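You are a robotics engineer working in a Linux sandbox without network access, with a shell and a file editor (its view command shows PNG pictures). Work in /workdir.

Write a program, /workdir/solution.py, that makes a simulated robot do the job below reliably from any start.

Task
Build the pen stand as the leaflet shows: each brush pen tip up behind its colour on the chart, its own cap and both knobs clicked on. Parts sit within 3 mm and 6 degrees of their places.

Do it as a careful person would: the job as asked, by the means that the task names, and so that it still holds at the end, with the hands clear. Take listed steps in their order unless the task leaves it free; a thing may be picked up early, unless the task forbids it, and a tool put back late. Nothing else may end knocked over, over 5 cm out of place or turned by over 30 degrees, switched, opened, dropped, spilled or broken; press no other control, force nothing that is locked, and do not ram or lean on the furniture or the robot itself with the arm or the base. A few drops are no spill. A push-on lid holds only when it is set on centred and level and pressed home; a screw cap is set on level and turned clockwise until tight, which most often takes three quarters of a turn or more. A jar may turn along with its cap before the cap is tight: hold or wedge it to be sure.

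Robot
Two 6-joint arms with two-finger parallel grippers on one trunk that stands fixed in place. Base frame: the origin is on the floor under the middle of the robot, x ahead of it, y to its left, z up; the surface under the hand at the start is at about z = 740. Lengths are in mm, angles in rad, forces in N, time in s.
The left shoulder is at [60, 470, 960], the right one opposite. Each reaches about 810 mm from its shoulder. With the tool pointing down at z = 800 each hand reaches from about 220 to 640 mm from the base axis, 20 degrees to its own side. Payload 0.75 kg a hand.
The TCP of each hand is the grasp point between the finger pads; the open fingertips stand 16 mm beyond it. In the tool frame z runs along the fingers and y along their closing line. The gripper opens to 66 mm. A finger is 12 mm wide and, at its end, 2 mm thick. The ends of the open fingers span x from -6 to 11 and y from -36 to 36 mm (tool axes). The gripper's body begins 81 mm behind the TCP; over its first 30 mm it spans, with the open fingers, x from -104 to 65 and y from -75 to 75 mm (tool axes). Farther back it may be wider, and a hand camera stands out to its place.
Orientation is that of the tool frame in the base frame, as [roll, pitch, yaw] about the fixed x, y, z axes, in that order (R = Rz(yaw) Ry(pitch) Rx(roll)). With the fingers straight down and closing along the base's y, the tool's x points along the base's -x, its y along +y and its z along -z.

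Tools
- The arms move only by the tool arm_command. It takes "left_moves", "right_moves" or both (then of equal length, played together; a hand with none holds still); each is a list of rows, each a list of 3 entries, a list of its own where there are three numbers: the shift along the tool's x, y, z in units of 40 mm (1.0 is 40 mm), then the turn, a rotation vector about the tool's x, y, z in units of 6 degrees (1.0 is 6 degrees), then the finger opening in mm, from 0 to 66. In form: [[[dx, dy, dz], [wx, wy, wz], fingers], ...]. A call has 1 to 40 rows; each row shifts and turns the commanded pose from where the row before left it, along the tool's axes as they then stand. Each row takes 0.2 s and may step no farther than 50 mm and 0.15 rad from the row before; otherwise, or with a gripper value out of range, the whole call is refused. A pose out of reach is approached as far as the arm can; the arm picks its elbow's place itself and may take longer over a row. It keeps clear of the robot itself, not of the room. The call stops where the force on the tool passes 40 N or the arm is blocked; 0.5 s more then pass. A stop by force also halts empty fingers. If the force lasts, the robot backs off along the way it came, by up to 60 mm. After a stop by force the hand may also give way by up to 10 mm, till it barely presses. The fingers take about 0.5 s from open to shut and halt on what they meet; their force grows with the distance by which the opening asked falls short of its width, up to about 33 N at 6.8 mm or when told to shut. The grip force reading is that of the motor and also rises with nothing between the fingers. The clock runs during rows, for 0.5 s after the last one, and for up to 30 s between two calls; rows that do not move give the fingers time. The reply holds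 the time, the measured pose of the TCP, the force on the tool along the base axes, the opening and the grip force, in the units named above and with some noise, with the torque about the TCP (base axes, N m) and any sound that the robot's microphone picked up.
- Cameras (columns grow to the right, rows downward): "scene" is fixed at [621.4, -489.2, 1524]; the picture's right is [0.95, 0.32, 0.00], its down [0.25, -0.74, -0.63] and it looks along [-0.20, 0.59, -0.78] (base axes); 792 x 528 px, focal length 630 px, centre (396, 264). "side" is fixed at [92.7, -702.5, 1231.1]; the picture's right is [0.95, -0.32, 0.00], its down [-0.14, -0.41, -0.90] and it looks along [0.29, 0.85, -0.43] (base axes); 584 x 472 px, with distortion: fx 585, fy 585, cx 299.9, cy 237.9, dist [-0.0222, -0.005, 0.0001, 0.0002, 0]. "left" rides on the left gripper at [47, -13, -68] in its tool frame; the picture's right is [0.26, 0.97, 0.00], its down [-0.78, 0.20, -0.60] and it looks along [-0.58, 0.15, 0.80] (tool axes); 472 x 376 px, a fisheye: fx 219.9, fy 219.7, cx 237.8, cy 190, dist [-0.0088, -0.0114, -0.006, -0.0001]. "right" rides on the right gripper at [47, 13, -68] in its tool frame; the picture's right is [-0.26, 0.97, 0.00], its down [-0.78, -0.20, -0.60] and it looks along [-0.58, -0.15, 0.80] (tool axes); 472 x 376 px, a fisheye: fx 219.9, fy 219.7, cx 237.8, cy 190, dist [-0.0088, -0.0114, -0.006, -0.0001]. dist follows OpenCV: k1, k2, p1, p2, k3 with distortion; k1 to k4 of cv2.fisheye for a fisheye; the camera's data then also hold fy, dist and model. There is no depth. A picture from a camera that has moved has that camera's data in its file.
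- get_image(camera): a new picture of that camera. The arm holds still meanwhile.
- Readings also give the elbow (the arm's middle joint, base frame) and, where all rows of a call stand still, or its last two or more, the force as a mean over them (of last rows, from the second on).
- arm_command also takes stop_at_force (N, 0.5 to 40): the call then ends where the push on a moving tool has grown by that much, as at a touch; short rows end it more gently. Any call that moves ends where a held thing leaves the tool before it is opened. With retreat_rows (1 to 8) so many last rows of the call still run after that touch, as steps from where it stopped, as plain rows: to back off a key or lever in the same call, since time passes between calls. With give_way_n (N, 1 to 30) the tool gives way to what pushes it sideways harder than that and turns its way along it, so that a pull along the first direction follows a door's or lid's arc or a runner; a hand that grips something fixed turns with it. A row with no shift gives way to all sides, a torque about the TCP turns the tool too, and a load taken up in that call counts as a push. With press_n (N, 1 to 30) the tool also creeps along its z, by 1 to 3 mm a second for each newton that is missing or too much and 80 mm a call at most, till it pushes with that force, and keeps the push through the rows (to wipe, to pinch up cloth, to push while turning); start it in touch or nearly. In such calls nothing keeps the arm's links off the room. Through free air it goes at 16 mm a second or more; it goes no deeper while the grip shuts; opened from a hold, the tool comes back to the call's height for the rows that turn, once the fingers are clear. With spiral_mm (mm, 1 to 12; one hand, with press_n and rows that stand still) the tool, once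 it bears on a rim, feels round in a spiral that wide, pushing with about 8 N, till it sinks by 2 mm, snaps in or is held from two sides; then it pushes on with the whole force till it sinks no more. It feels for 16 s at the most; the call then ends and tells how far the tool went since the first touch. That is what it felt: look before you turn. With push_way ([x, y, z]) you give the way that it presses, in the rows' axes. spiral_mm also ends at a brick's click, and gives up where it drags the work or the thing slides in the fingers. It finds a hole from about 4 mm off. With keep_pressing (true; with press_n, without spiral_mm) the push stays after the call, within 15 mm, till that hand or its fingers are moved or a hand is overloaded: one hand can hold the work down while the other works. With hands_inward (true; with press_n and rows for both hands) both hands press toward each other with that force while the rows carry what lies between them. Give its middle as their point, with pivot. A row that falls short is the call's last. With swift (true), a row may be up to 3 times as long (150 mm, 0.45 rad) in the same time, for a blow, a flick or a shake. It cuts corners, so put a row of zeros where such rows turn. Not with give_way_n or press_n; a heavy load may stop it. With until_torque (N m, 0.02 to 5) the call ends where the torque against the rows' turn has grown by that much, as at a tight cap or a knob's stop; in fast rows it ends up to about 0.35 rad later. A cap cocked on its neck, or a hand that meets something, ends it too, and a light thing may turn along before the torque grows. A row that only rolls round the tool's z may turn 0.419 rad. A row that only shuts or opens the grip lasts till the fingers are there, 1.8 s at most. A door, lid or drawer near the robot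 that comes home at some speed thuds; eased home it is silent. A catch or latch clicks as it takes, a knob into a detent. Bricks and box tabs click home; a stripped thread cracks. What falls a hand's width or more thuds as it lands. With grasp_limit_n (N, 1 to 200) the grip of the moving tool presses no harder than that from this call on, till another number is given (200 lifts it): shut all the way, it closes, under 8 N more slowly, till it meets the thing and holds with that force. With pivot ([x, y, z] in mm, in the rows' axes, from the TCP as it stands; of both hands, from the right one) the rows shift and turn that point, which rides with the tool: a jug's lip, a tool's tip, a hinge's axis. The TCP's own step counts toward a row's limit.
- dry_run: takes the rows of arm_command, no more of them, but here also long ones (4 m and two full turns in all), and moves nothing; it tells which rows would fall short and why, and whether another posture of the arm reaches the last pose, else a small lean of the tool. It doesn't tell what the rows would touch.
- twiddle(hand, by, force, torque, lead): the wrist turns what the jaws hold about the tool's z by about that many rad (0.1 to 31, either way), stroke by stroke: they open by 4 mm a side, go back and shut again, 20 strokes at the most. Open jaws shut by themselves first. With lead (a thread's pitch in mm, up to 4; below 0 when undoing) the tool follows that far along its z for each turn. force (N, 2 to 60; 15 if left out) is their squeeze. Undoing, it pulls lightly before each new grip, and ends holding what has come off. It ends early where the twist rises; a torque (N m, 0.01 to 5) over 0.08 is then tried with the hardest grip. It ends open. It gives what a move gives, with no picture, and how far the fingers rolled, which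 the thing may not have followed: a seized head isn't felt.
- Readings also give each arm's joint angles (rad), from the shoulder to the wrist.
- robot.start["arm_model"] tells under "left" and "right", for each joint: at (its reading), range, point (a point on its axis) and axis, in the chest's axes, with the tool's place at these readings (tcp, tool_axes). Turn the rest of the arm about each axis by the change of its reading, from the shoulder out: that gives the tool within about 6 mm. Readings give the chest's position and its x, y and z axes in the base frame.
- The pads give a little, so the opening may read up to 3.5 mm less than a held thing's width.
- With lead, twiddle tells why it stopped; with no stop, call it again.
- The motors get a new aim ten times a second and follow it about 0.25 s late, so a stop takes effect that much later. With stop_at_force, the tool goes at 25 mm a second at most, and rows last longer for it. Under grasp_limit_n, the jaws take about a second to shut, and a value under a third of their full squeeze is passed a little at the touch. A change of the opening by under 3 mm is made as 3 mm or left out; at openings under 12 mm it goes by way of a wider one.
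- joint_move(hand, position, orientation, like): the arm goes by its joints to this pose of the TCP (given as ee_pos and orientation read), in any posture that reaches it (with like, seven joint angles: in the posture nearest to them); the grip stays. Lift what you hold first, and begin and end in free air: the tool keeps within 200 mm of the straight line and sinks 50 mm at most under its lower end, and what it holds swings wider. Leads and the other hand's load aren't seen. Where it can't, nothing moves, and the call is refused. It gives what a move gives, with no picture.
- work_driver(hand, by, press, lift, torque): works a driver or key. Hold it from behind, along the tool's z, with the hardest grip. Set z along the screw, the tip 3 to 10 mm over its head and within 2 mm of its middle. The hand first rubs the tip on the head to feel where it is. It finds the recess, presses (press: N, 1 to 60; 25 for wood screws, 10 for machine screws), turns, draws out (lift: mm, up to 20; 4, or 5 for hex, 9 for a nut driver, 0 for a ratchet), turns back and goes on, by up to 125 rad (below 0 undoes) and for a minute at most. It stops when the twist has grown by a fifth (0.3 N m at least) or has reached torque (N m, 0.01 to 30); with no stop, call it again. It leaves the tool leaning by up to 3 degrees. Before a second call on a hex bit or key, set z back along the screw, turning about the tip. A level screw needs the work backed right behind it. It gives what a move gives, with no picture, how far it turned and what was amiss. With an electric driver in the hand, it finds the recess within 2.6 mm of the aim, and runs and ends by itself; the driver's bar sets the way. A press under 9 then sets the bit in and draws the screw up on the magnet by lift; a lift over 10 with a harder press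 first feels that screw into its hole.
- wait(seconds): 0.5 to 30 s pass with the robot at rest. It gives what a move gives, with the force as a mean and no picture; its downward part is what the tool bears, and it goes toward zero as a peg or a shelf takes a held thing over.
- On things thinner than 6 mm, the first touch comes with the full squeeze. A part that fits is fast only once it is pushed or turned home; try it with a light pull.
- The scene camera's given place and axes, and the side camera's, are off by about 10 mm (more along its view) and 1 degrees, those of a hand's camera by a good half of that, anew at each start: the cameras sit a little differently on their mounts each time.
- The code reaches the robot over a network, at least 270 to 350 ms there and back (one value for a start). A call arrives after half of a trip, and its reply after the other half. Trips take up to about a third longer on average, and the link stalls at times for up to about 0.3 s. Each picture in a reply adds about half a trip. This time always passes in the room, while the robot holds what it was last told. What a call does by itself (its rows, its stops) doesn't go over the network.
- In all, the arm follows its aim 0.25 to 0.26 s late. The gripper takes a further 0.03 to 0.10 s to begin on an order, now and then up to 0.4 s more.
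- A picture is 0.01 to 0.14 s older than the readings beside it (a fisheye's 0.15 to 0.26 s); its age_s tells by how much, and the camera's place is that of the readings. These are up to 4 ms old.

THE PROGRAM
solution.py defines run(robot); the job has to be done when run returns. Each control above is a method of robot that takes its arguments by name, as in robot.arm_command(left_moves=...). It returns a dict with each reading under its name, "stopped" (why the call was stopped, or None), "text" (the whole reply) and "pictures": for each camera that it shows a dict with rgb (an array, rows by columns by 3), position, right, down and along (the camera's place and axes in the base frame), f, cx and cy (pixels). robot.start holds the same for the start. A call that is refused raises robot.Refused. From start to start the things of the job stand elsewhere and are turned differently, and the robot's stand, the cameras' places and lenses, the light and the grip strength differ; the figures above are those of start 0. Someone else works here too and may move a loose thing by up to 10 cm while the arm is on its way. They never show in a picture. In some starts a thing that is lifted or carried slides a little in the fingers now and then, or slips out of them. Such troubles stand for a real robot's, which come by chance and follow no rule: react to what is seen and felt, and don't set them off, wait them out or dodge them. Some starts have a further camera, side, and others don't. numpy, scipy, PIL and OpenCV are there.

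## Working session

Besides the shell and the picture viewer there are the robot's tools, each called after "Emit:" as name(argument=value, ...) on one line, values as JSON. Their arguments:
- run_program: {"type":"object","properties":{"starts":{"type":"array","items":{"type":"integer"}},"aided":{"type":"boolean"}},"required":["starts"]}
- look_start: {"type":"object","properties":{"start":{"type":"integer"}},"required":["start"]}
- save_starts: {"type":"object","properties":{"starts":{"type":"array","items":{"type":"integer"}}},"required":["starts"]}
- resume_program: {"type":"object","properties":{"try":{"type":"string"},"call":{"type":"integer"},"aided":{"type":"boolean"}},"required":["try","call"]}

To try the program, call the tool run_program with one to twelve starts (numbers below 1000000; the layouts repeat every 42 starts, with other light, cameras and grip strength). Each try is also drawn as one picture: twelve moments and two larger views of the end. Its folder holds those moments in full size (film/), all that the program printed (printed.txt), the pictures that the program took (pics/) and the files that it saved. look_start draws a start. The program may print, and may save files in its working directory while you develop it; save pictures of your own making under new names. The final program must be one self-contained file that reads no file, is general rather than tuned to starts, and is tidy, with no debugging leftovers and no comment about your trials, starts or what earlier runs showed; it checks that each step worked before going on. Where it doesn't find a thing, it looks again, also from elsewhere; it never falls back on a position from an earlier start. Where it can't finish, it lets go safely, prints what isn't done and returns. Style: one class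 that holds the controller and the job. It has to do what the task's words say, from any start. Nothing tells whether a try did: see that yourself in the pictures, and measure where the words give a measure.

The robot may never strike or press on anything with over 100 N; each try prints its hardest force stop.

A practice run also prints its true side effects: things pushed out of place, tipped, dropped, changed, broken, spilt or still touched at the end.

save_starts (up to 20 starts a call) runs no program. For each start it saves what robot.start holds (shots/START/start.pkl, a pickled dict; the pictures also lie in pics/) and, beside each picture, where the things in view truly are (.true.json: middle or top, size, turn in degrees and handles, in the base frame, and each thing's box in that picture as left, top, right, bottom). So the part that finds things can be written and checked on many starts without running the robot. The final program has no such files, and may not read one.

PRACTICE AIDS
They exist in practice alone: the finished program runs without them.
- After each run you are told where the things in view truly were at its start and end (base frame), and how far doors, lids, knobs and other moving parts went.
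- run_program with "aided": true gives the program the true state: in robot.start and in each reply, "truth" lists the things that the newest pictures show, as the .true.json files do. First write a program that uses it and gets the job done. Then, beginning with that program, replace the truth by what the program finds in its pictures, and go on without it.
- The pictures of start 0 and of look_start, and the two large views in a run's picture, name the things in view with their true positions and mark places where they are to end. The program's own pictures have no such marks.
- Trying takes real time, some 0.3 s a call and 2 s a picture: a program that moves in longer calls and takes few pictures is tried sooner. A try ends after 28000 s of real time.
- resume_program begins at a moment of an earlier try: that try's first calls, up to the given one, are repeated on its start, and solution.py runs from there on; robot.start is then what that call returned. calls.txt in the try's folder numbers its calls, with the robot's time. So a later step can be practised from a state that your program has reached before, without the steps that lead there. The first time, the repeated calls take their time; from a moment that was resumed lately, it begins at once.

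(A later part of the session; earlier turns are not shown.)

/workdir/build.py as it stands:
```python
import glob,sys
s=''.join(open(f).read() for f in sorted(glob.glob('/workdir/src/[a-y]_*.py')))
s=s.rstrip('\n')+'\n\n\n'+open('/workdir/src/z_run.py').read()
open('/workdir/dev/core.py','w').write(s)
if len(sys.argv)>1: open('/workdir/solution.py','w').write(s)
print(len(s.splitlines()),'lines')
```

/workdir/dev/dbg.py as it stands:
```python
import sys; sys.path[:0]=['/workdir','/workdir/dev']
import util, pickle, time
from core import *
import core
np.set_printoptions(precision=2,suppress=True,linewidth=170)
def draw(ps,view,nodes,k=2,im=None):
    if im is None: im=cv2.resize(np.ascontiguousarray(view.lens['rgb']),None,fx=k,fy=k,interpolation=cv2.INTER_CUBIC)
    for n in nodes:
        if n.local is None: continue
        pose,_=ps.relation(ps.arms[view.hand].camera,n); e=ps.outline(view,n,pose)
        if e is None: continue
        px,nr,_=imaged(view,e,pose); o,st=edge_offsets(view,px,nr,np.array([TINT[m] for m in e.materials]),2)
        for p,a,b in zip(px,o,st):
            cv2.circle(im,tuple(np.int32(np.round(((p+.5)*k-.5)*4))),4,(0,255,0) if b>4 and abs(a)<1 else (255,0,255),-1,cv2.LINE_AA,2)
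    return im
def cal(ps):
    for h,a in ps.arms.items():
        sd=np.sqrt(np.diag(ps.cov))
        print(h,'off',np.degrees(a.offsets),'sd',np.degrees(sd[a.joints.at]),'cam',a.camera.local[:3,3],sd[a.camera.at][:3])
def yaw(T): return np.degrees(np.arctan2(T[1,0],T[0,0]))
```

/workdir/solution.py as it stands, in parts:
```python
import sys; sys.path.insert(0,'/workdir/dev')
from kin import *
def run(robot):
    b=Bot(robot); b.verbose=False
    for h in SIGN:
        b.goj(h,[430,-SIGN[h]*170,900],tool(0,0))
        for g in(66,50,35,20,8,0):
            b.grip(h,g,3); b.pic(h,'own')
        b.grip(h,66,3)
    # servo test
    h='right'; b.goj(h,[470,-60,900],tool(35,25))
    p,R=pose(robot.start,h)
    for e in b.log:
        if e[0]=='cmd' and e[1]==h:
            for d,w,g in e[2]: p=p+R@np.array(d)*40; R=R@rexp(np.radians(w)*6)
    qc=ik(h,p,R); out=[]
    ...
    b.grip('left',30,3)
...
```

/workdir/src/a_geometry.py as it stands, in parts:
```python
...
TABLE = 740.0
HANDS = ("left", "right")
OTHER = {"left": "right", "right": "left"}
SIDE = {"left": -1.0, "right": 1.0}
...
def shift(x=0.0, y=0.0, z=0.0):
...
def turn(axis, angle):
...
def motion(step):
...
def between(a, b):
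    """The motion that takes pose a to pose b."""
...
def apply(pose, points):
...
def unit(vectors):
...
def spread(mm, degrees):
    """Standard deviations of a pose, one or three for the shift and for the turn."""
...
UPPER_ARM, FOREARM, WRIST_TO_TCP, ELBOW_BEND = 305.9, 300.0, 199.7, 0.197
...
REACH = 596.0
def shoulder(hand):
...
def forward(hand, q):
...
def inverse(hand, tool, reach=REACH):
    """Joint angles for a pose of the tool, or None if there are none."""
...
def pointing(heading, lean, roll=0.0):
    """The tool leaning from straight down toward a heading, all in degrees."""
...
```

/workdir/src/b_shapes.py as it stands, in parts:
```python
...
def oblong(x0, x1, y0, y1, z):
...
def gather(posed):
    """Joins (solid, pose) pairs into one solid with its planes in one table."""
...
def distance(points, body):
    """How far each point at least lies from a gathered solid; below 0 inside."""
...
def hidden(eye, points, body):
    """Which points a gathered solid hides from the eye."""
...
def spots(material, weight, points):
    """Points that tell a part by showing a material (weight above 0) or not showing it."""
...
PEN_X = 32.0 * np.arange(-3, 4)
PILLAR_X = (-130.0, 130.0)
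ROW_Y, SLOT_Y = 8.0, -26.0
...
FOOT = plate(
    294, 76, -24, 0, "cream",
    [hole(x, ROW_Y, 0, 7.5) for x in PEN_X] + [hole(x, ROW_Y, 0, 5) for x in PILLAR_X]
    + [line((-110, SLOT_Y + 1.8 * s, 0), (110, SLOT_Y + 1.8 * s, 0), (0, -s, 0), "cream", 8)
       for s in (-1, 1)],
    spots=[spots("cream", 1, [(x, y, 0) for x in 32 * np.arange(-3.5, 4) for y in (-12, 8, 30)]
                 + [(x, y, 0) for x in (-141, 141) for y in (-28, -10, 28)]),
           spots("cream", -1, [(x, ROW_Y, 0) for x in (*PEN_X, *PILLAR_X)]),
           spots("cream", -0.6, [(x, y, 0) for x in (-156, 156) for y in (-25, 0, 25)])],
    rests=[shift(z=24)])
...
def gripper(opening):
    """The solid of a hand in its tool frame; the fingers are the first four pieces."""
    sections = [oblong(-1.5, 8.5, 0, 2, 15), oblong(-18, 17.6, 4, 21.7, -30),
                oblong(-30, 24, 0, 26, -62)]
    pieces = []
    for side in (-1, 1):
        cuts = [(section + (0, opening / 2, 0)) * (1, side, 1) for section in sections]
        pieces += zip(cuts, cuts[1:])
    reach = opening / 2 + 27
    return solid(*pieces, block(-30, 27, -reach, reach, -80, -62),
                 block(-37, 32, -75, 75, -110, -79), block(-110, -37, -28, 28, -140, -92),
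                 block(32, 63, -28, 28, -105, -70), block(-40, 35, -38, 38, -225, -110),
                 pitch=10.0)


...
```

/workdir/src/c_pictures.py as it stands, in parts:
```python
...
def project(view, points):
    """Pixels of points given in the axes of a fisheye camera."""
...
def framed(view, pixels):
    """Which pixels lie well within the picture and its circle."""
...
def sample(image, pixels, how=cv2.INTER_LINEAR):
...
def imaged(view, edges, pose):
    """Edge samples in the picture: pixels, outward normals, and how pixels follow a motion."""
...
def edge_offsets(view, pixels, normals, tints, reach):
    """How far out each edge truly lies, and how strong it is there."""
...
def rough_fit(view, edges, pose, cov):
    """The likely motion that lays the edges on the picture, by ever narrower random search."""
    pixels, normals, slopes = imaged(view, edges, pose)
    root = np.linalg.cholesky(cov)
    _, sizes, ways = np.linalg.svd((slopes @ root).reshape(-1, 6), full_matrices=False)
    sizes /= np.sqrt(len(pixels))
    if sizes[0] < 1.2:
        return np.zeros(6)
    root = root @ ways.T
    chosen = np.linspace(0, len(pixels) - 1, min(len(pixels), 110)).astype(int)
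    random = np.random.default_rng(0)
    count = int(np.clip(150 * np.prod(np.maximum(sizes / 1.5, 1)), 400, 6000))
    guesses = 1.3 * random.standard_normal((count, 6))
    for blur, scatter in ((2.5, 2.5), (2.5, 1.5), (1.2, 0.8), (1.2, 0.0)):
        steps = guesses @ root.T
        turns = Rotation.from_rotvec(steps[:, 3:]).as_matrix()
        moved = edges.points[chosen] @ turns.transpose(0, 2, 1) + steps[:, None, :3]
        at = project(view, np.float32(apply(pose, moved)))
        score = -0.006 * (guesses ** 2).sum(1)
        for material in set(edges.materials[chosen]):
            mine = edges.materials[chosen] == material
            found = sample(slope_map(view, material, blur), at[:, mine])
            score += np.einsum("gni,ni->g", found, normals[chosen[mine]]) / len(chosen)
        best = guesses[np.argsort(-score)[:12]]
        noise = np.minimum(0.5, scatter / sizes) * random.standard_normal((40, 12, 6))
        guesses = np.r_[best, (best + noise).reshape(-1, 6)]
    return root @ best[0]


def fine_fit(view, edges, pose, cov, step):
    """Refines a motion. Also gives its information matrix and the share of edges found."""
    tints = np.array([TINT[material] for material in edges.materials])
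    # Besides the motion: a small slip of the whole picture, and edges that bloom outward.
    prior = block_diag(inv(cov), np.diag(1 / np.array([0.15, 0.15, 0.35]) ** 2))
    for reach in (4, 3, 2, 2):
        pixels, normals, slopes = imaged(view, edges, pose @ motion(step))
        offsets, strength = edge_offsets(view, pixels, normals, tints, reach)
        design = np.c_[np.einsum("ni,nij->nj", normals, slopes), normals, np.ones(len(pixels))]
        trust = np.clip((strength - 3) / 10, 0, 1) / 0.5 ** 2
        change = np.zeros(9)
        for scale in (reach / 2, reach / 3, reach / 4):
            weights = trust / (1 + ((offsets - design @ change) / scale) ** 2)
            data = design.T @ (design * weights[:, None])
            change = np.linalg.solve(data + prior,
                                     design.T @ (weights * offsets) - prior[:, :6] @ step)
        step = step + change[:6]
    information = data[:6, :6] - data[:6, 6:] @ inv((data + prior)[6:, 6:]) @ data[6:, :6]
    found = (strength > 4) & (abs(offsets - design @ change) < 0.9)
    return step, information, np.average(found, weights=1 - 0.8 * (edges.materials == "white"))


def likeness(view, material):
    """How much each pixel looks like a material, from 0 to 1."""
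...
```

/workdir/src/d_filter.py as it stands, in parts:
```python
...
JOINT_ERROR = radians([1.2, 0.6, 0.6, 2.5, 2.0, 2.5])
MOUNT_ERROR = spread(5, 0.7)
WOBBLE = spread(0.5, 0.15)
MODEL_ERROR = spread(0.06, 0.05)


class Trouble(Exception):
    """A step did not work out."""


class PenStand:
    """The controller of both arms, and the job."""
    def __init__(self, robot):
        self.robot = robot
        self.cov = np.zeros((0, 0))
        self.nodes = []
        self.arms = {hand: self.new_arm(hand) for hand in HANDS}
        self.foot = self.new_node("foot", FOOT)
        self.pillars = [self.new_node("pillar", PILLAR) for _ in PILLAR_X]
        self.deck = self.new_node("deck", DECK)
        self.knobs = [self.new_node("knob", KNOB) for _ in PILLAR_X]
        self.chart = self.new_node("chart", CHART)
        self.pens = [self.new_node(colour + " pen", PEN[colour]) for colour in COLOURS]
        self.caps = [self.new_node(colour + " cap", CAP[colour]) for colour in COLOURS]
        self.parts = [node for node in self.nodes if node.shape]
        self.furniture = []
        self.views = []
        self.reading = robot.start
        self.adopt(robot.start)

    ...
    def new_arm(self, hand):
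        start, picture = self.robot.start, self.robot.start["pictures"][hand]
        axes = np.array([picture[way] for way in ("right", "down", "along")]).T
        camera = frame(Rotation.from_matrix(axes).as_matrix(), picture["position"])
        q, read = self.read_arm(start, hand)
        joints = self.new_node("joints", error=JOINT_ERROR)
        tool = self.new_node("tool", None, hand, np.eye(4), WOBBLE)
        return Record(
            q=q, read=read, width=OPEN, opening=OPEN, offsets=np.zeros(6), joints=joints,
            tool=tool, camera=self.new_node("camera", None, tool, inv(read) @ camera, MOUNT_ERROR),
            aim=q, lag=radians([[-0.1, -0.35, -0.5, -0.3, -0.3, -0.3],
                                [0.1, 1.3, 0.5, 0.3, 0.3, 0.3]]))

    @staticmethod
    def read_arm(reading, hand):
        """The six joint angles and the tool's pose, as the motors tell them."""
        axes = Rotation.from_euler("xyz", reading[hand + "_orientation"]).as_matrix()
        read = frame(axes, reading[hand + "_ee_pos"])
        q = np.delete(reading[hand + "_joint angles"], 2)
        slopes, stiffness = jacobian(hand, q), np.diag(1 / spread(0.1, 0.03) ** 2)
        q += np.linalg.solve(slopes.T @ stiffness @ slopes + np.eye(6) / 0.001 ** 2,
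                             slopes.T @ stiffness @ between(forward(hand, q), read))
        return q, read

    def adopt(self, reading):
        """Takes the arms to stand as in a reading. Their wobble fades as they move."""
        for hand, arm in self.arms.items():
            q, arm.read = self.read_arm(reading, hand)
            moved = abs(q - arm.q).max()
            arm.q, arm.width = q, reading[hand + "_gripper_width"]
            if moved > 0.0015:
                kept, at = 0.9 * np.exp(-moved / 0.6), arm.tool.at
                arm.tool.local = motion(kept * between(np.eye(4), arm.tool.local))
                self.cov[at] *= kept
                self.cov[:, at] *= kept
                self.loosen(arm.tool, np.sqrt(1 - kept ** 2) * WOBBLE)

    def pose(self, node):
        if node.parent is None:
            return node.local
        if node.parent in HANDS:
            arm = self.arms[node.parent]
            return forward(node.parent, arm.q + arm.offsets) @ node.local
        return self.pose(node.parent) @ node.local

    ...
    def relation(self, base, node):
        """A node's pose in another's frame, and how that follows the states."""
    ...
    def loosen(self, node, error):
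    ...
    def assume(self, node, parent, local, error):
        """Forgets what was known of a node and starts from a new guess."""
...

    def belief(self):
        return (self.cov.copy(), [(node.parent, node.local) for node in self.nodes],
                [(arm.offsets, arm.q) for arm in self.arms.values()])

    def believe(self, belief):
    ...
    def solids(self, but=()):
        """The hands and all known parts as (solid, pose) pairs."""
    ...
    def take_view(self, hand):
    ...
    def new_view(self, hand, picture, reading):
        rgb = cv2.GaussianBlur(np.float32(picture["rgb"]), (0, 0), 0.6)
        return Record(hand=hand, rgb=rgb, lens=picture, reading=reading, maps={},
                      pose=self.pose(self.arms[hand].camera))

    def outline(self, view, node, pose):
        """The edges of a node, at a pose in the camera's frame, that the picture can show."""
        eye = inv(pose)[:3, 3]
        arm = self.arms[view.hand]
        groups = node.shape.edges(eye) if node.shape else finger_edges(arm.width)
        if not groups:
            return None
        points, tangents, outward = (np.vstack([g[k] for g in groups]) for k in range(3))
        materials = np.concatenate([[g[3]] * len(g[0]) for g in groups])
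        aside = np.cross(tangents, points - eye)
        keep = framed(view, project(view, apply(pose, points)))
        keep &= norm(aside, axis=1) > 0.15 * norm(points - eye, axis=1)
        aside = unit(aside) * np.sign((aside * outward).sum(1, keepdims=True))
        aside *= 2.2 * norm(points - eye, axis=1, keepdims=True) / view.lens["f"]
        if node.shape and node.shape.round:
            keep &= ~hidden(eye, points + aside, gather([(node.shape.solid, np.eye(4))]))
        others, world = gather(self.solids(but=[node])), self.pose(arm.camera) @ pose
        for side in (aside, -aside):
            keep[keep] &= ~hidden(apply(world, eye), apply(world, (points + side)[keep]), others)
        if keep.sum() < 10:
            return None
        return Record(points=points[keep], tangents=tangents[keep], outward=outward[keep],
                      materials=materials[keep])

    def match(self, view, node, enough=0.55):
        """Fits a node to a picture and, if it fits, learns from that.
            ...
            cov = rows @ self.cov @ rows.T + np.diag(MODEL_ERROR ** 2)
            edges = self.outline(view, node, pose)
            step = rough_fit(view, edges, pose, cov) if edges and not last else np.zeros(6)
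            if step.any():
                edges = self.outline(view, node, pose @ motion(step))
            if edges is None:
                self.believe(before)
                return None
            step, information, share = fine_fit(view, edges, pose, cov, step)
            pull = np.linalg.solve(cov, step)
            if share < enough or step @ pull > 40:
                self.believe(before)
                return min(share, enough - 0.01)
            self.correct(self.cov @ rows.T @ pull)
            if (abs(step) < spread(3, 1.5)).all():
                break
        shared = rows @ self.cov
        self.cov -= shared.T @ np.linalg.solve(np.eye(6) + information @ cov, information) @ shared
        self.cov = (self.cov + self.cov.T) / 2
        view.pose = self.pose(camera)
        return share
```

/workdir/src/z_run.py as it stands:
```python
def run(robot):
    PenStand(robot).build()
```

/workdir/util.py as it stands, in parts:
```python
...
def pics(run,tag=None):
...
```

View /workdir/v/a.png

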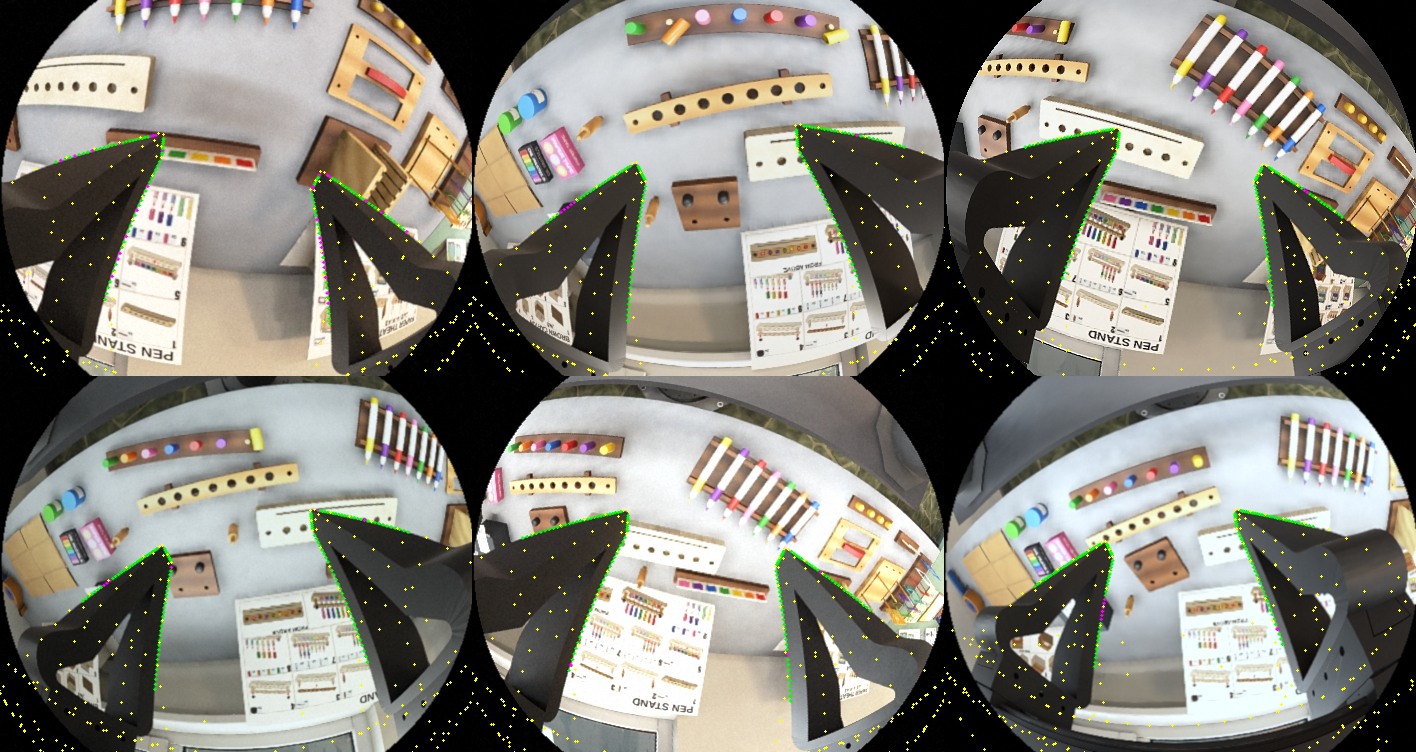

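```bash
cd /workdir/src && python3 - <<'E'
s=open('b_shapes.py').read()
s=s.replace("oblong(-30, 24, 0, 26, -62)]","oblong(-30, 28, 0, 34, -62)]").replace("reach = opening / 2 + 27","reach = opening / 2 + 34")
open('b_shapes.py','w').write(s)
s=open('c_pictures.py').read()
s=s.replace("400, 6000))","400, 15000))")
s=s.replace('''def fine_fit(view''','''# Besides its motion, the fit of a thing allows for a small slip of the picture and for bloom.
SLIP_AND_BLOOM = np.diag(1 / np.array([0.15, 0.15, 0.35]) ** 2)
EDGE_NOISE = 0.5


def design_matrix(normals, slopes):
    return np.c_[np.einsum("ni,nij->nj", normals, slopes), normals, np.ones(len(normals))]


def information(design, weights):
    """What edges of these weights tell about the motion alone."""
    data = design.T @ (design * weights[:, None]) / EDGE_NOISE ** 2
    return data[:6, :6] - data[:6, 6:] @ inv(data[6:, 6:] + SLIP_AND_BLOOM) @ data[6:, :6]


def fine_fit(view''')
a=s.index("    # Besides the motion: a small"); b=s.index("    found = (strength > 4)")
s=s[:a]+'''    prior = block_diag(inv(cov), SLIP_AND_BLOOM) * EDGE_NOISE ** 2
    for reach in (4, 3, 2, 2):
        pixels, normals, slopes = imaged(view, edges, pose @ motion(step))
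        offsets, strength = edge_offsets(view, pixels, normals, tints, reach)
        design, change = design_matrix(normals, slopes), np.zeros(9)
        for scale in (reach / 2, reach / 3, reach / 4):
            weights = (np.clip((strength - 3) / 10, 0, 1)
                       / (1 + ((offsets - design @ change) / scale) ** 2))
            change = np.linalg.solve(design.T @ (design * weights[:, None]) + prior,
                                     design.T @ (weights * offsets) - prior[:, :6] @ step)
        step = step + change[:6]
'''+s[b:]
s=s.replace('''    return step, information, np.average(found, weights=1 - 0.8 * (edges.materials == "white"))''','''    return step, information(design, weights), np.average(found, weights=edges.worth)''')
open('c_pictures.py','w').write(s)
s=open('d_filter.py').read()
s=s.replace("MOUNT_ERROR = spread(5, 0.7)","MOUNT_ERROR = spread((4.5, 4.5, 8), 0.6)")
s=s.replace('''            aim=q, lag=radians([[-0.1, -0.35, -0.5, -0.3, -0.3, -0.3],
                                [0.1, 1.3, 0.5, 0.3, 0.3, 0.3]]))''','''            aim=q, sag=SAG.copy(), holds=None)''')
s=s.replace('''MODEL_ERROR = spread(0.06, 0.05)
''','''MODEL_ERROR = spread(0.06, 0.05)

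# A joint comes to rest at its aim plus its sag, and short of that by its friction.
SAG = radians([0.0, 0.5, 0.0, 0.0, 0.0, 0.0])
FRICTION = radians([0.1, 0.8, 0.5, 0.3, 0.3, 0.3])
''')
a=s.index("    def adopt(self"); b=s.index("    def pose(self")
s=s[:a]+'''    def adopt(self, reading):
        for hand, arm in self.arms.items():
            arm.width = reading[hand + "_gripper_width"]
            self.suppose(hand, self.read_joints(reading, hand))

    def suppose(self, hand, q):
        """Takes an arm to stand at these readings. Its wobble fades as it moves."""
        arm = self.arms[hand]
        moved, arm.q = abs(q - arm.q).max(), q
        if moved > 0.0015:
            kept, at = 0.9 * np.exp(-moved / 0.6), arm.tool.at
            arm.tool.local = motion(kept * between(np.eye(4), arm.tool.local))
            self.cov[at] *= kept
            self.cov[:, at] *= kept
            self.loosen(arm.tool, np.sqrt(1 - kept ** 2) * WOBBLE)

'''+s[b:]
s=s.replace('''        q, read = self.read_arm(start, hand)
''','''        q = self.read_joints(start, hand)
        mount = inv(forward(hand, q)) @ camera
''').replace("q=q, read=read, width","q=q, width").replace('None, tool, inv(read) @ camera, MOUNT_ERROR)','None, tool, mount, MOUNT_ERROR)')
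s=s.replace('''    def read_arm(reading, hand):
        """The six joint angles and the tool's pose, as the motors tell them."""''','''    def read_joints(reading, hand):
        """The six joint angles, steadied by the finer reading of the tool's pose."""''')
s=s.replace('''        q += np.linalg.solve(slopes.T @ stiffness @ slopes + np.eye(6) / 0.001 ** 2,
                             slopes.T @ stiffness @ between(forward(hand, q), read))
        return q, read''','''        return q + np.linalg.solve(slopes.T @ stiffness @ slopes + np.eye(6) / 0.001 ** 2,
                                   slopes.T @ stiffness @ between(forward(hand, q), read))''')
s=s.replace("materials=materials[keep])",'''materials=materials[keep], worth=1 - 0.8 * (materials[keep] == "white"))''')
a=s.index("        shared = rows @ self.cov"); b=s.index("        view.pose = self.pose(camera)")
s=s[:a]+"        self.narrow(rows, told)\n"+s[b:]
s=s.replace("step, information, share = fine_fit","step, told, share = fine_fit")
s=s.replace('''    def belief(self):''','''    def narrow(self, rows, told):
        """Lessens the uncertainty by the information that a picture told about a pose."""
        shared = rows @ self.cov
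        cov = shared @ rows.T + np.diag(MODEL_ERROR ** 2)
        self.cov = self.cov - shared.T @ np.linalg.solve(np.eye(6) + told @ cov, told) @ shared
        self.cov = (self.cov + self.cov.T) / 2

    def belief(self):''')
s=s.replace("        self.furniture = []\n","        self.furniture = []\n        self.lenses = {hand: robot.start[\"pictures\"][hand] for hand in HANDS}\n")
open('d_filter.py','w').write(s)
E
cat > e_motion.py <<'E'
    # ------------------------------------------------------------ moving

    def order(self, hand, aims, pace=35.0, **options):
        """Leads the motors' aim through joint angles. Gives why it stopped, if it did."""
        arm = self.arms[hand]
        rows, trail = [], [arm.aim]
        for aim in aims:
            for q in subdivided(hand, trail[-1], aim, pace):
                step = between(forward(hand, trail[-1]), forward(hand, q))
                rows.append([list(step[:3] / 40), list(np.degrees(step[3:]) / 6), arm.opening])
                trail.append(q)
        for first in range(0, len(rows), 40):
            self.reading = self.robot.arm_command(**{hand + "_moves": rows[first:first + 40]},
                                                  **options)
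            self.adopt(self.reading)
            if self.reading["stopped"]:
                arm.aim = arm.q - arm.sag
                return self.reading["stopped"]
        arm.aim = trail[-1]
        return None

    def follow(self, hand, path, pace=35.0, **options):
        """Goes through true joint angles, aiming past each by what sag and friction take."""
        arm = self.arms[hand]
        q, aims, way = arm.q, [arm.aim], np.zeros(6)
        for goal in path:
            change, q = goal - arm.offsets - q, goal - arm.offsets
            way = np.where(abs(change) > 0.0005, np.sign(change), way)
            aims.append(np.where(way, q - arm.sag + way * FRICTION, arm.aim))
        stopped = self.order(hand, aims[1:] + aims[-1:], pace, **options)
        if not stopped:
            arm.sag += np.where(way, 0.6 * (arm.q - q), 0)
            arm.sag = np.clip(arm.sag, arm.q - arm.aim - 1.5 * FRICTION,
                              arm.q - arm.aim + 1.5 * FRICTION)
        return stopped

    def posture(self, hand):
        return self.arms[hand].q + self.arms[hand].offsets

    def glide(self, hand, goal, pace=20.0, **options):
        """Takes the tool straight to a pose."""
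        tool = self.arms[hand].tool
        start = self.pose(tool)
        step = between(start, goal)
        count = int(max(abs(step / spread(12, 4)))) + 1
        path = [inverse(hand, start @ motion(step * k / count) @ inv(tool.local), REACH + 7)
                for k in range(1, count + 1)]
        if any(q is None for q in path):
            raise Trouble(f"the {hand} arm cannot go straight there")
        return self.follow(hand, path, pace, **options)

    def set_fingers(self, hand, opening, **options):
        arm = self.arms[hand]
        arm.opening = float(opening)
        self.order(hand, [arm.aim] * 3, **options)

    def surroundings(self, hand, but=()):
        """All that a hand and its load must keep off."""
        arm = self.arms[hand]
        return gather(self.solids(but=[arm.tool, arm.holds, *but]) + self.furniture)

    def moving_solid(self, hand):
        arm = self.arms[hand]
        load = [(arm.holds.shape.solid, arm.holds.local)] if arm.holds else []
        return gather([(gripper(round(max(arm.width, arm.opening))), np.eye(4))] + load)

    def raised(self, hand, q, height):
        """A posture with the tool higher up, and drawn in where the reach ends."""
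        tool = shift(z=height) @ forward(hand, q)
        wrist = apply(tool, (0, 0, -WRIST_TO_TCP)) - shoulder(hand)
        flat = np.hypot(*wrist[:2])
        room = np.sqrt(max((REACH - 10) ** 2 - wrist[2] ** 2, 0))
        higher = inverse(hand, shift(*wrist[:2] * min(room / flat - 1, 0)) @ tool)
        if higher is None or abs(higher - q).max() > 1:
            return q - (0, height / 500, 0, 0, 0, 0)
        return higher

    def route(self, hand, goal):
        """A way through joint angles that keeps off everything, or None."""
        start, body, scene = self.posture(hand), self.moving_solid(hand), self.surroundings(hand)
        ends = [forward(hand, q) for q in (start, goal)]
        near = [clearance(body, end, scene) - 1.5 for end in ends]

        @lru_cache(maxsize=None)
        def free(a, b):
            for q in subdivided(hand, np.array(a), np.array(b), 18):
                tool = forward(hand, q)
                needed = min(18, *(gap + 0.1 * norm(tool[:3, 3] - end[:3, 3])
                                   for gap, end in zip(near, ends)))
                if clearance(body, tool, scene) < needed:
                    return False
            return True

        heights = sorted(product((0, 40, 90, 160, 240), repeat=2), key=sum)
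        for detour, (first, second) in product(([], [rest_posture(hand)]), heights):
            path = [start, self.raised(hand, start, first), *detour,
                    self.raised(hand, goal, second), goal]
            if all(free(tuple(a), tuple(b)) for a, b in zip(path, path[1:])):
                return [q for last, q in zip(path, path[1:]) if abs(q - last).max() > 1e-4]
        return None

    def travel(self, hand, goal):
        """Goes to a posture through free air, after the other hand has made way if need be."""
        path = self.route(hand, goal)
        if path is None and abs(self.posture(OTHER[hand]) - rest_posture(OTHER[hand])).max() > 0.1:
            aside = self.route(OTHER[hand], rest_posture(OTHER[hand]))
            if aside:
                self.follow(OTHER[hand], aside)
                path = self.route(hand, goal)
        if path is None:
            raise Trouble(f"no free way for the {hand} hand")
        stopped = self.follow(hand, path)
        if stopped:
            raise Trouble(f"the {hand} hand was stopped: {stopped}")

    def rest(self, hand):
        if abs(self.posture(hand) - rest_posture(hand)).max() > 0.1:
            self.travel(hand, rest_posture(hand))

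    # ------------------------------------------------------------ choosing where to look from

    def gaze(self, hand, point, heading, lean, roll, reach):
        """The tool's pose that has a point this far off, in the free part of the picture."""
        ahead = apply(self.arms[hand].camera.local, reach * unit(np.array([0, -0.4, 1])))
        return shift(*point) @ pointing(heading, lean, roll) @ shift(*-ahead)

    def vantage(self, hand, point, nodes, doubt, reaches, rolls=(0,), keep_off=()):
        """The posture from which a picture of these nodes leaves the least doubt, or None."""
        arm, belief, start = self.arms[hand], self.belief(), self.posture(hand)
        body = self.moving_solid(hand)
        scene = gather([(self.surroundings(hand), np.eye(4)), *keep_off])
        view = Record(hand=hand, lens=self.lenses[hand], rgb=self.lenses[hand]["rgb"])
        toward = np.degrees(np.arctan2(*(point - shoulder(hand))[1::-1]))
        best, least = None, np.inf
        for swing, lean, roll in product(range(-90, 91, 30), (10, 30, 48, 64), rolls):
            for reach in reaches:
                tool = self.gaze(hand, point, toward + swing, lean, roll, reach)
                q = inverse(hand, tool)
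                if (q is not None and apply(tool, body.cloud)[:, 2].min() > TABLE + 55
                        and clearance(body, tool, scene) > 22):
                    break
            else:
                continue
            self.suppose(hand, q - arm.offsets)
            for node in nodes:
                pose, rows = self.relation(arm.camera, node)
                edges = self.outline(view, node, pose)
                if edges:
                    design = design_matrix(*imaged(view, edges, pose)[1:])
                    self.narrow(rows, information(design, 0.5 * edges.worth))
            cost = doubt() + 0.08 * abs(q - start).max()
            self.believe(belief)
            if cost < least:
                best, least = q, cost
        return best

E
cat >> b_shapes.py <<'E'
def clearance(body, pose, scene):
    """The gap between a gathered solid at a pose and a gathered scene with the table."""
    cloud = apply(pose, body.cloud)
    low, high = cloud.min(0) - 30, cloud.max(0) + 30
    near = scene.cloud[((scene.cloud > low) & (scene.cloud < high)).all(1)]
    gap = min(cloud[:, 2].min() - TABLE, distance(cloud, scene).min())
    return min(gap, distance(apply(inv(pose), near), body).min(initial=30))


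E
cat >> a_geometry.py <<'E'
def rest_posture(hand):
    return inverse(hand, shift(340, -330 * SIDE[hand], 1000) @ pointing(0, 10))


def subdivided(hand, a, b, pace):
    """Postures from after a up to b, no farther apart than one row may step."""
    probes = [forward(hand, q) for q in np.linspace(a, b, 5)]
    steps = np.array([between(*pair) for pair in zip(probes, probes[1:])])
    count = max(4 * norm(steps[:, :3], axis=1).max() / pace, abs(b - a).max() / 0.18,
                4 * norm(steps[:, 3:], axis=1).max() / 0.125)
    return np.linspace(a, b, int(count) + 2)[1:]


E
cat > f_find.py <<'E'
    # ------------------------------------------------------------ finding things

    def overview(self, hand, x, y, reach=270):
        """A picture from high above a place on the table."""
        point = np.array([x, y, TABLE])
        heading = np.degrees(np.arctan2(*(point - shoulder(hand))[1::-1])) / 2
        for lean in range(0, 60, 8):
            q = inverse(hand, self.gaze(hand, point, heading, lean, 0, reach), REACH - 25)
            if q is not None:
                self.travel(hand, q)
                return self.take_view(hand)
        raise Trouble(f"the {hand} hand cannot look there")

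    def evidence(self, views, material, height):
        """Over a grid on the table: how much the views show a material at this height."""
        total, count = np.zeros((2, *GRID.shape[:2]), np.float32)
        for view in views:
            if ("grid", height) not in view.maps:
                pixels = project(view, np.float32(apply(inv(view.pose), GRID + (0, 0, height))))
                view.maps["grid", height] = pixels, sample(view.free, pixels)
            pixels, free = view.maps["grid", height]
            total += sample(likeness(view, material), pixels) * free
            count += free
        return total / (count + 0.3)

    def candidates(self, shape, views, count):
        """Resting poses in which a shape agrees with the colours in the views, best first."""
        levels, found = {}, []
        for rest in shape.rests:
            upright = shape.round and rest[2, 2] > 0.9
            yaws = [0] if upright else radians(np.arange(0, 360, 10 if shape.round else 3))
            scores = np.zeros((len(yaws), *GRID.shape[:2]), np.float32)
            for score, yaw in zip(scores, yaws):
                for material, weight, points in shape.spots:
                    for x, y, z in apply(turn("z", yaw) @ rest, points):
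                        level = material, TABLE + 6 * max(round(z / 6), 0)
                        if level not in levels:
                            levels[level] = np.pad(self.evidence(views, *level), 60)
                        i, j = 60 + round(x / CELL), 60 + round(y / CELL)
                        score += (weight / len(points)
                                  * levels[level][i:i + len(score), j:j + score.shape[1]])
            best = scores.max(0)
            peaks = np.argwhere((best == cv2.dilate(best, np.ones((7, 7)))) & (best > 0.08))
            found += [(best[i, j], shift(*GRID[i, j, :2], TABLE)
                       @ turn("z", yaws[scores[:, i, j].argmax()]) @ rest) for i, j in peaks]
        return sorted(found, key=lambda pair: -pair[0])[:count]

E
python3 - <<'E'
s=open('/workdir/src/d_filter.py').read()
s=s.replace('''FRICTION = radians([0.1, 0.8, 0.5, 0.3, 0.3, 0.3])
''','''FRICTION = radians([0.1, 0.8, 0.5, 0.3, 0.3, 0.3])

# The part of the table that is searched.
CELL = 3.0
GRID = np.stack(np.meshgrid(np.arange(150, 820, CELL), np.arange(-560, 560, CELL), 0.0,
                            indexing="ij"), -1)[:, :, 0]
''')
s=s.replace('''        return Record(hand=hand, rgb=rgb, lens=picture, reading=reading, maps={},
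                      pose=self.pose(self.arms[hand].camera))
''','''        return Record(hand=hand, rgb=rgb, lens=picture, reading=reading, maps={},
                      pose=self.pose(self.arms[hand].camera))

    def prepare(self, view):
        """Readies a view for a search: where hands do not block it, and the table's colour."""
        height, width = view.rgb.shape[:2]
        pixels = np.dstack(np.meshgrid(np.arange(0, width, 4), np.arange(0, height, 4))) + 1.5
        flat = (pixels - (view.lens["cx"], view.lens["cy"])) / view.lens["f"]
        angle = norm(flat, axis=2, keepdims=True)
        rays = np.dstack([unit(flat) * np.sin(angle), np.cos(angle)]).reshape(-1, 3)
        hands = gather([(gripper(round(arm.width)), self.pose(arm.tool))
                        for arm in self.arms.values()])
        blocked = hidden(view.pose[:3, 3], apply(view.pose, 400 * rays), hands)
        free = np.float32(framed(view, pixels) & ~blocked.reshape(angle.shape[:2]))
        free = cv2.erode(free, np.ones((3, 3)))
        downward = (rays @ view.pose[2, :3] < -0.7).reshape(free.shape)
        table = np.median(view.rgb[1::4, 1::4][(free > 0) & downward], axis=0)
        view.brightness, view.cast = table.mean(), table / table.mean()
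        view.free, view.maps = cv2.resize(free, (width, height)), {}
''')
open('/workdir/src/d_filter.py','w').write(s)
E
cd /workdir; python3 build.py; cat > /tmp/a.py <<'E'
import sys; sys.path[:0]=['/workdir/dev']
from dbg import *
for run,s in (('005_start0',0),('005_start42',42)):
    st=util.load(s); ps=PenStand(Record(start=st))
    P=[p for p in util.pics(run) if p['cam'] in HANDS]
    for h in HANDS:
        v=ps.new_view(h,st['pictures'][h],st); print(ps.match(v,ps.arms[h].tool,.85))
    first=True; out=[]
    for p in P:
        if p['tag']!='foot': continue
        ps.adopt(p['r']); v=ps.new_view(p['cam'],p,p['r']); t=time.time()
        f=ps.match(v,ps.arms[v.hand].tool,.8)
        if first:
            ps.prepare(v); c=ps.candidates(FOOT,[v],4); first=False
            for sc,T in c: print(round(sc,2),T[:3,3],yaw(T))
            ps.assume(ps.foot,None,c[0][1],spread((15,15,.5),(.2,.2,4)))
        b=ps.pose(ps.arms[v.hand].tool)
        sh=ps.match(v,ps.foot); d=between(b,ps.pose(ps.arms[v.hand].tool))
        out.append(f'{v.hand[0]} {f:.2f} {sh or 0:.2f} {norm(d[:3]):.1f}mm {np.degrees(norm(d[3:])):.2f} {time.time()-t:.2f}s')
    for i in range(0,44,4): print(*out[i:i+4],sep=' | ')
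    cal(ps); print(ps.foot.local[:3,3],yaw(ps.foot.local))
E
OMP_NUM_THREADS=1 python3 /tmp/a.py
```

```text
1004 lines
0.9609375
0.953125
0.21 [399. -95. 764.] 119.99999999999999
0.2 [ 684. -101.  764.] -39.00000000000003
0.2 [ 390. -113.  764.] -63.000000000000014
0.19 [ 402. -131.  764.] -59.99999999999999
l 0.95 0.06 0.0mm 0.00 0.33s | l 0.88 0.32 0.0mm 0.00 0.13s | l 0.95 0.16 0.0mm 0.00 0.14s | l 0.92 0.00 0.0mm 0.00 0.01s
l 0.89 0.42 0.0mm 0.00 0.08s | l 0.86 0.20 0.0mm 0.00 0.13s | l 0.75 0.26 0.0mm 0.00 0.13s | l 0.95 0.00 0.0mm 0.00 0.01s
l 0.93 0.14 0.0mm 0.00 0.13s | l 0.92 0.16 0.0mm 0.00 0.12s | l 0.82 0.25 0.0mm 0.00 0.12s | l 0.92 0.22 0.0mm 0.00 0.13s
l 0.85 0.18 0.0mm 0.00 0.13s | l 0.92 0.23 0.0mm 0.00 0.16s | l 0.98 0.18 0.0mm 0.00 0.13s | l 0.91 0.00 0.0mm 0.00 0.05s
l 0.94 0.00 0.0mm 0.00 0.01s | l 0.96 0.20 0.0mm 0.00 0.13s | l 0.97 0.00 0.0mm 0.00 0.01s | l 0.95 0.00 0.0mm 0.00 0.01s
l 0.95 0.00 0.0mm 0.00 0.01s | l 0.89 0.34 0.0mm 0.00 0.08s | r 0.95 0.17 0.0mm 0.00 0.13s | r 0.92 0.12 0.0mm 0.00 0.10s
r 0.83 0.13 0.0mm 0.00 0.12s | r 0.91 0.00 0.0mm 0.00 0.01s | r 0.93 0.11 0.0mm 0.00 0.12s | r 0.91 0.22 0.0mm 0.00 0.08s
r 0.94 0.14 0.0mm 0.00 0.13s | r 0.93 0.08 0.0mm 0.00 0.10s | r 0.84 0.19 0.0mm 0.00 0.04s | r 0.80 0.11 0.0mm 0.00 0.03s
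r 0.83 0.17 0.0mm 0.00 0.12s | r 0.86 0.24 0.0mm 0.00 0.12s | r 0.92 0.16 0.0mm 0.00 0.12s | r 0.84 0.14 0.0mm 0.00 0.12s
r 0.91 0.14 0.0mm 0.00 0.12s | r 0.90 0.20 0.0mm 0.00 0.19s | r 0.83 0.06 0.0mm 0.00 0.12s | r 0.90 0.26 0.0mm 0.00 0.11s
r 0.95 0.00 0.0mm 0.00 0.01s | r 0.84 0.27 0.0mm 0.00 0.12s | r 0.85 0.23 0.0mm 0.00 0.12s | r 0.91 0.00 0.0mm 0.00 0.03s
left off [ 0.  0.  0.  0.  0. -0.] sd [1.2 0.6 0.6 2.5 2.  2.5] cam [ 45.35 -13.98 -59.37] [0.06 0.04 0.05]
right off [-0.  0.  0. -0.  0. -0.] sd [1.2 0.6 0.6 2.5 2.  2.5] cam [ 42.58   8.21 -61.91] [0.05 0.04 0.05]
[399. -95. 764.] 119.99999999999999
0.96875
0.890625
0.2 [474.  79. 764.] 90.0
0.2 [405. -98. 764.] 117.0
0.19 [381. -41. 764.] 108.0
0.19 [378. -74. 764.] -66.00000000000003
l 0.98 0.65 13.1mm 5.65 0.29s | l 0.91 0.56 4.9mm 1.12 0.03s | l 0.96 0.55 2.5mm 0.82 0.01s | l 0.94 0.54 0.0mm 0.00 0.01s
l 0.90 0.63 2.5mm 0.88 0.01s | l 0.79 0.54 0.0mm 0.00 0.03s | l 0.77 0.54 0.0mm 0.00 0.03s | l 0.96 0.65 1.2mm 1.06 0.01s
l 0.96 0.54 0.0mm 0.00 0.03s | l 0.91 0.56 1.5mm 1.17 0.01s | l 0.82 0.63 4.3mm 0.77 0.01s | l 0.97 0.66 2.4mm 0.75 0.01s
l 0.86 0.66 5.7mm 1.27 0.03s | l 0.91 0.65 1.0mm 0.16 0.01s | l 0.96 0.54 0.0mm 0.00 0.01s | l 0.88 0.66 6.6mm 1.66 0.01s
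l 0.86 0.64 0.6mm 0.24 0.01s | l 0.91 0.62 2.6mm 0.60 0.01s | l 0.96 0.66 0.7mm 0.23 0.01s | l 0.88 0.63 0.8mm 0.35 0.01s
l 0.95 0.54 0.0mm 0.00 0.01s | l 0.92 0.68 1.8mm 0.25 0.01s | r 0.98 0.66 27.1mm 14.98 0.12s | r 0.90 0.13 0.0mm 0.00 0.03s
r 0.83 0.10 0.0mm 0.00 0.03s | r 0.91 0.09 0.0mm 0.00 0.03s | r 0.88 0.26 0.0mm 0.00 0.03s | r 0.96 0.14 0.0mm 0.00 0.03s
r 0.93 0.21 0.0mm 0.00 0.03s | r 0.93 0.10 0.0mm 0.00 0.03s | r 0.86 0.53 0.0mm 0.00 0.03s | r 0.79 0.21 0.0mm 0.00 0.03s
r 0.82 0.54 0.0mm 0.00 0.03s | r 0.93 0.18 0.0mm 0.00 0.03s | r 0.91 0.10 0.0mm 0.00 0.03s | r 0.94 0.13 0.0mm 0.00 0.03s
r 0.93 0.18 0.0mm 0.00 0.03s | r 1.00 0.11 0.0mm 0.00 0.03s | r 0.98 0.29 0.0mm 0.00 0.01s | r 0.95 0.08 0.0mm 0.00 0.03s
r 0.98 0.12 0.0mm 0.00 0.03s | r 0.97 0.13 0.0mm 0.00 0.03s | r 0.99 0.21 0.0mm 0.00 0.03s | r 0.95 0.36 0.0mm 0.00 0.03s
left off [-1.76 -0.25  0.33 -3.27 -0.9   1.71] sd [0.22 0.11 0.15 0.06 0.07 0.18] cam [ 40.82 -13.14 -64.81] [0.05 0.04 0.06]
right off [ 3.9  -0.59 -0.35 -6.46 -9.24 -5.3 ] sd [0.21 0.29 0.53 0.41 0.6  0.53] cam [ 45.73   9.18 -65.98] [0.06 0.05 0.06]
[504.14 106.88 764.62] 91.80906177803725
```

```bash
cd /workdir/src && python3 - <<'E'
s=open('b_shapes.py').read()
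s=s.replace('''           spots("cream", -1, [(x, ROW_Y, 0) for x in (*PEN_X, *PILLAR_X)]),
           spots("cream", -0.6, [(x, y, 0) for x in (-156, 156) for y in (-25, 0, 25)])],''','''           spots("cream", -0.5, [(x, ROW_Y, 0) for x in (*PEN_X, *PILLAR_X)]),
           spots("cream", -0.5, [(x, y, 0) for x in (-154, 154) for y in (-25, 0, 25)]
                 + [(x, y, 0) for x in PEN_X for y in (-45, 45)])],''')
open('b_shapes.py','w').write(s)
E
cd /workdir; python3 build.py; python3 - <<'E'
s=open('/tmp/a.py').read()
s=s.replace('''            for sc,T in c: print(round(sc,2),T[:3,3],yaw(T))
''','''            c=[(a,T@turn('z',k*np.pi)@shift(y=-16*k)) for a,T in c for k in (0,1)]
            b=ps.belief(); res=[]
            for sc,T in c:
                ps.assume(ps.foot,None,T,spread((8,8,.5),(.2,.2,2))); res.append((ps.match(v,ps.foot) or 0,T)); ps.believe(b)
                print(round(sc,2),T[:3,3],round(yaw(T)),round(res[-1][0],2))
            c=sorted(res,key=lambda r:-r[0])
''')
open('/tmp/a.py','w').write(s)
E
OMP_NUM_THREADS=1 python3 /tmp/a.py
```

```text
1005 lines
0.9609375
0.953125
0.38 [459.  79. 764.] -90 1.0
0.38 [475.  79. 764.] 90 0.71
0.38 [477.  79. 764.] 90 0.71
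0.38 [461.  79. 764.] -90 1.0
0.35 [456.  46. 764.] -90 1.0
0.35 [472.  46. 764.] 90 0.69
0.33 [477.  46. 764.] 90 0.69
0.33 [461.  46. 764.] -90 1.0
l 0.95 1.00 6.5mm 3.34 1.21s | l 0.88 1.00 2.0mm 1.50 0.03s | l 0.95 1.00 0.7mm 0.13 0.01s | l 0.92 1.00 0.6mm 0.05 0.01s
l 0.89 1.00 1.1mm 0.40 0.01s | l 0.86 1.00 0.7mm 0.26 0.03s | l 0.75 1.00 0.9mm 0.22 0.01s | l 0.95 1.00 0.3mm 0.02 0.01s
l 0.93 1.00 0.1mm 0.18 0.01s | l 0.92 1.00 0.2mm 0.08 0.01s | l 0.82 1.00 0.5mm 0.08 0.01s | l 0.92 1.00 0.2mm 0.07 0.01s
l 0.85 1.00 0.2mm 0.11 0.03s | l 0.92 1.00 0.3mm 0.01 0.01s | l 0.97 1.00 0.1mm 0.15 0.01s | l 0.91 1.00 0.3mm 0.18 0.01s
l 0.94 1.00 0.2mm 0.11 0.01s | l 0.97 1.00 0.2mm 0.18 0.01s | l 0.97 1.00 0.3mm 0.17 0.01s | l 0.95 1.00 0.4mm 0.04 0.01s
l 0.95 1.00 0.1mm 0.10 0.01s | l 0.89 1.00 0.2mm 0.09 0.01s | r 0.95 1.00 8.4mm 3.97 0.18s | r 0.92 1.00 2.2mm 0.49 0.03s
r 0.83 1.00 1.2mm 0.55 0.03s | r 0.91 1.00 0.5mm 0.27 0.01s | r 0.93 1.00 0.7mm 0.19 0.01s | r 0.91 1.00 0.6mm 0.16 0.01s
r 0.94 1.00 0.3mm 0.21 0.01s | r 0.93 1.00 0.3mm 0.10 0.01s | r 0.84 1.00 0.4mm 0.08 0.01s | r 0.80 1.00 0.2mm 0.15 0.01s
r 0.83 1.00 0.5mm 0.17 0.01s | r 0.86 1.00 0.8mm 0.27 0.01s | r 0.92 1.00 0.9mm 0.07 0.01s | r 0.84 1.00 0.5mm 0.09 0.01s
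r 0.91 1.00 0.5mm 0.07 0.01s | r 0.90 1.00 0.3mm 0.10 0.01s | r 0.83 1.00 0.4mm 0.03 0.01s | r 0.90 1.00 0.8mm 0.27 0.01s
r 0.95 1.00 0.2mm 0.05 0.01s | r 0.84 1.00 0.5mm 0.16 0.01s | r 0.85 1.00 0.2mm 0.16 0.01s | r 0.91 1.00 0.3mm 0.07 0.01s
left off [ 1.37  0.    0.33 -3.19 -0.7   2.49] sd [0.04 0.09 0.12 0.05 0.06 0.1 ] cam [ 45.34 -13.91 -59.4 ] [0.05 0.04 0.05]
right off [ 0.88  0.27  0.2  -2.1  -0.99 -2.51] sd [0.05 0.07 0.1  0.05 0.04 0.09] cam [ 42.57   8.16 -61.91] [0.05 0.04 0.05]
[466.24  84.23 763.27] -90.42002359220453
0.96875
0.890625
0.37 [456.  79. 764.] -90 1.0
0.37 [472.  79. 764.] 90 0.65
0.33 [477.  79. 764.] 90 0.65
0.33 [461.  79. 764.] -90 1.0
0.33 [456. 112. 764.] -90 1.0
0.33 [472. 112. 764.] 90 0.64
0.31 [456.  46. 764.] -90 1.0
0.31 [472.  46. 764.] 90 0.65
l 0.98 1.00 6.8mm 3.64 1.23s | l 0.91 1.00 2.1mm 1.58 0.03s | l 0.96 1.00 0.9mm 0.32 0.01s | l 0.94 1.00 0.7mm 0.20 0.01s
l 0.90 1.00 1.4mm 0.54 0.01s | l 0.81 1.00 0.6mm 0.45 0.03s | l 0.77 1.00 0.9mm 0.29 0.01s | l 0.96 1.00 0.6mm 0.09 0.01s
l 0.96 1.00 0.4mm 0.23 0.01s | l 0.91 1.00 0.1mm 0.05 0.01s | l 0.84 1.00 0.5mm 0.09 0.01s | l 0.97 1.00 0.2mm 0.09 0.01s
l 0.86 1.00 0.2mm 0.15 0.03s | l 0.91 1.00 0.2mm 0.06 0.01s | l 0.96 1.00 0.3mm 0.12 0.01s | l 0.89 1.00 0.2mm 0.18 0.01s
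l 0.86 1.00 0.3mm 0.09 0.01s | l 0.91 1.00 0.3mm 0.19 0.01s | l 0.96 1.00 0.3mm 0.15 0.01s | l 0.88 1.00 0.3mm 0.10 0.01s
l 0.95 1.00 0.2mm 0.06 0.01s | l 0.92 1.00 0.4mm 0.02 0.01s | r 0.98 1.00 8.4mm 3.91 0.19s | r 0.90 1.00 1.5mm 0.43 0.03s
r 0.83 1.00 1.2mm 0.52 0.03s | r 0.91 1.00 0.3mm 0.20 0.01s | r 0.88 1.00 0.5mm 0.18 0.01s | r 0.96 1.00 0.4mm 0.18 0.01s
r 0.93 1.00 0.6mm 0.24 0.01s | r 0.93 1.00 0.3mm 0.08 0.01s | r 0.86 1.00 0.4mm 0.14 0.01s | r 0.79 1.00 0.4mm 0.18 0.01s
r 0.83 1.00 0.5mm 0.27 0.01s | r 0.92 1.00 0.7mm 0.29 0.01s | r 0.91 1.00 0.2mm 0.10 0.01s | r 0.94 1.00 0.4mm 0.05 0.01s
r 0.92 1.00 0.3mm 0.16 0.01s | r 1.00 1.00 0.3mm 0.16 0.01s | r 0.98 1.00 0.5mm 0.10 0.01s | r 0.95 0.99 0.2mm 0.14 0.01s
r 0.98 1.00 0.4mm 0.17 0.01s | r 0.97 1.00 0.5mm 0.12 0.01s | r 0.99 1.00 0.4mm 0.03 0.01s | r 0.95 1.00 0.2mm 0.09 0.01s
left off [ 1.33 -0.01  0.32 -3.2  -0.7   2.35] sd [0.05 0.09 0.12 0.05 0.06 0.11] cam [ 40.8  -13.11 -64.86] [0.05 0.04 0.06]
right off [ 0.89  0.32  0.11 -2.1  -0.99 -2.43] sd [0.05 0.09 0.11 0.05 0.05 0.09] cam [ 45.71   9.15 -65.99] [0.05 0.04 0.06]
[466.67  84.53 763.28] -90.51823749768927
```

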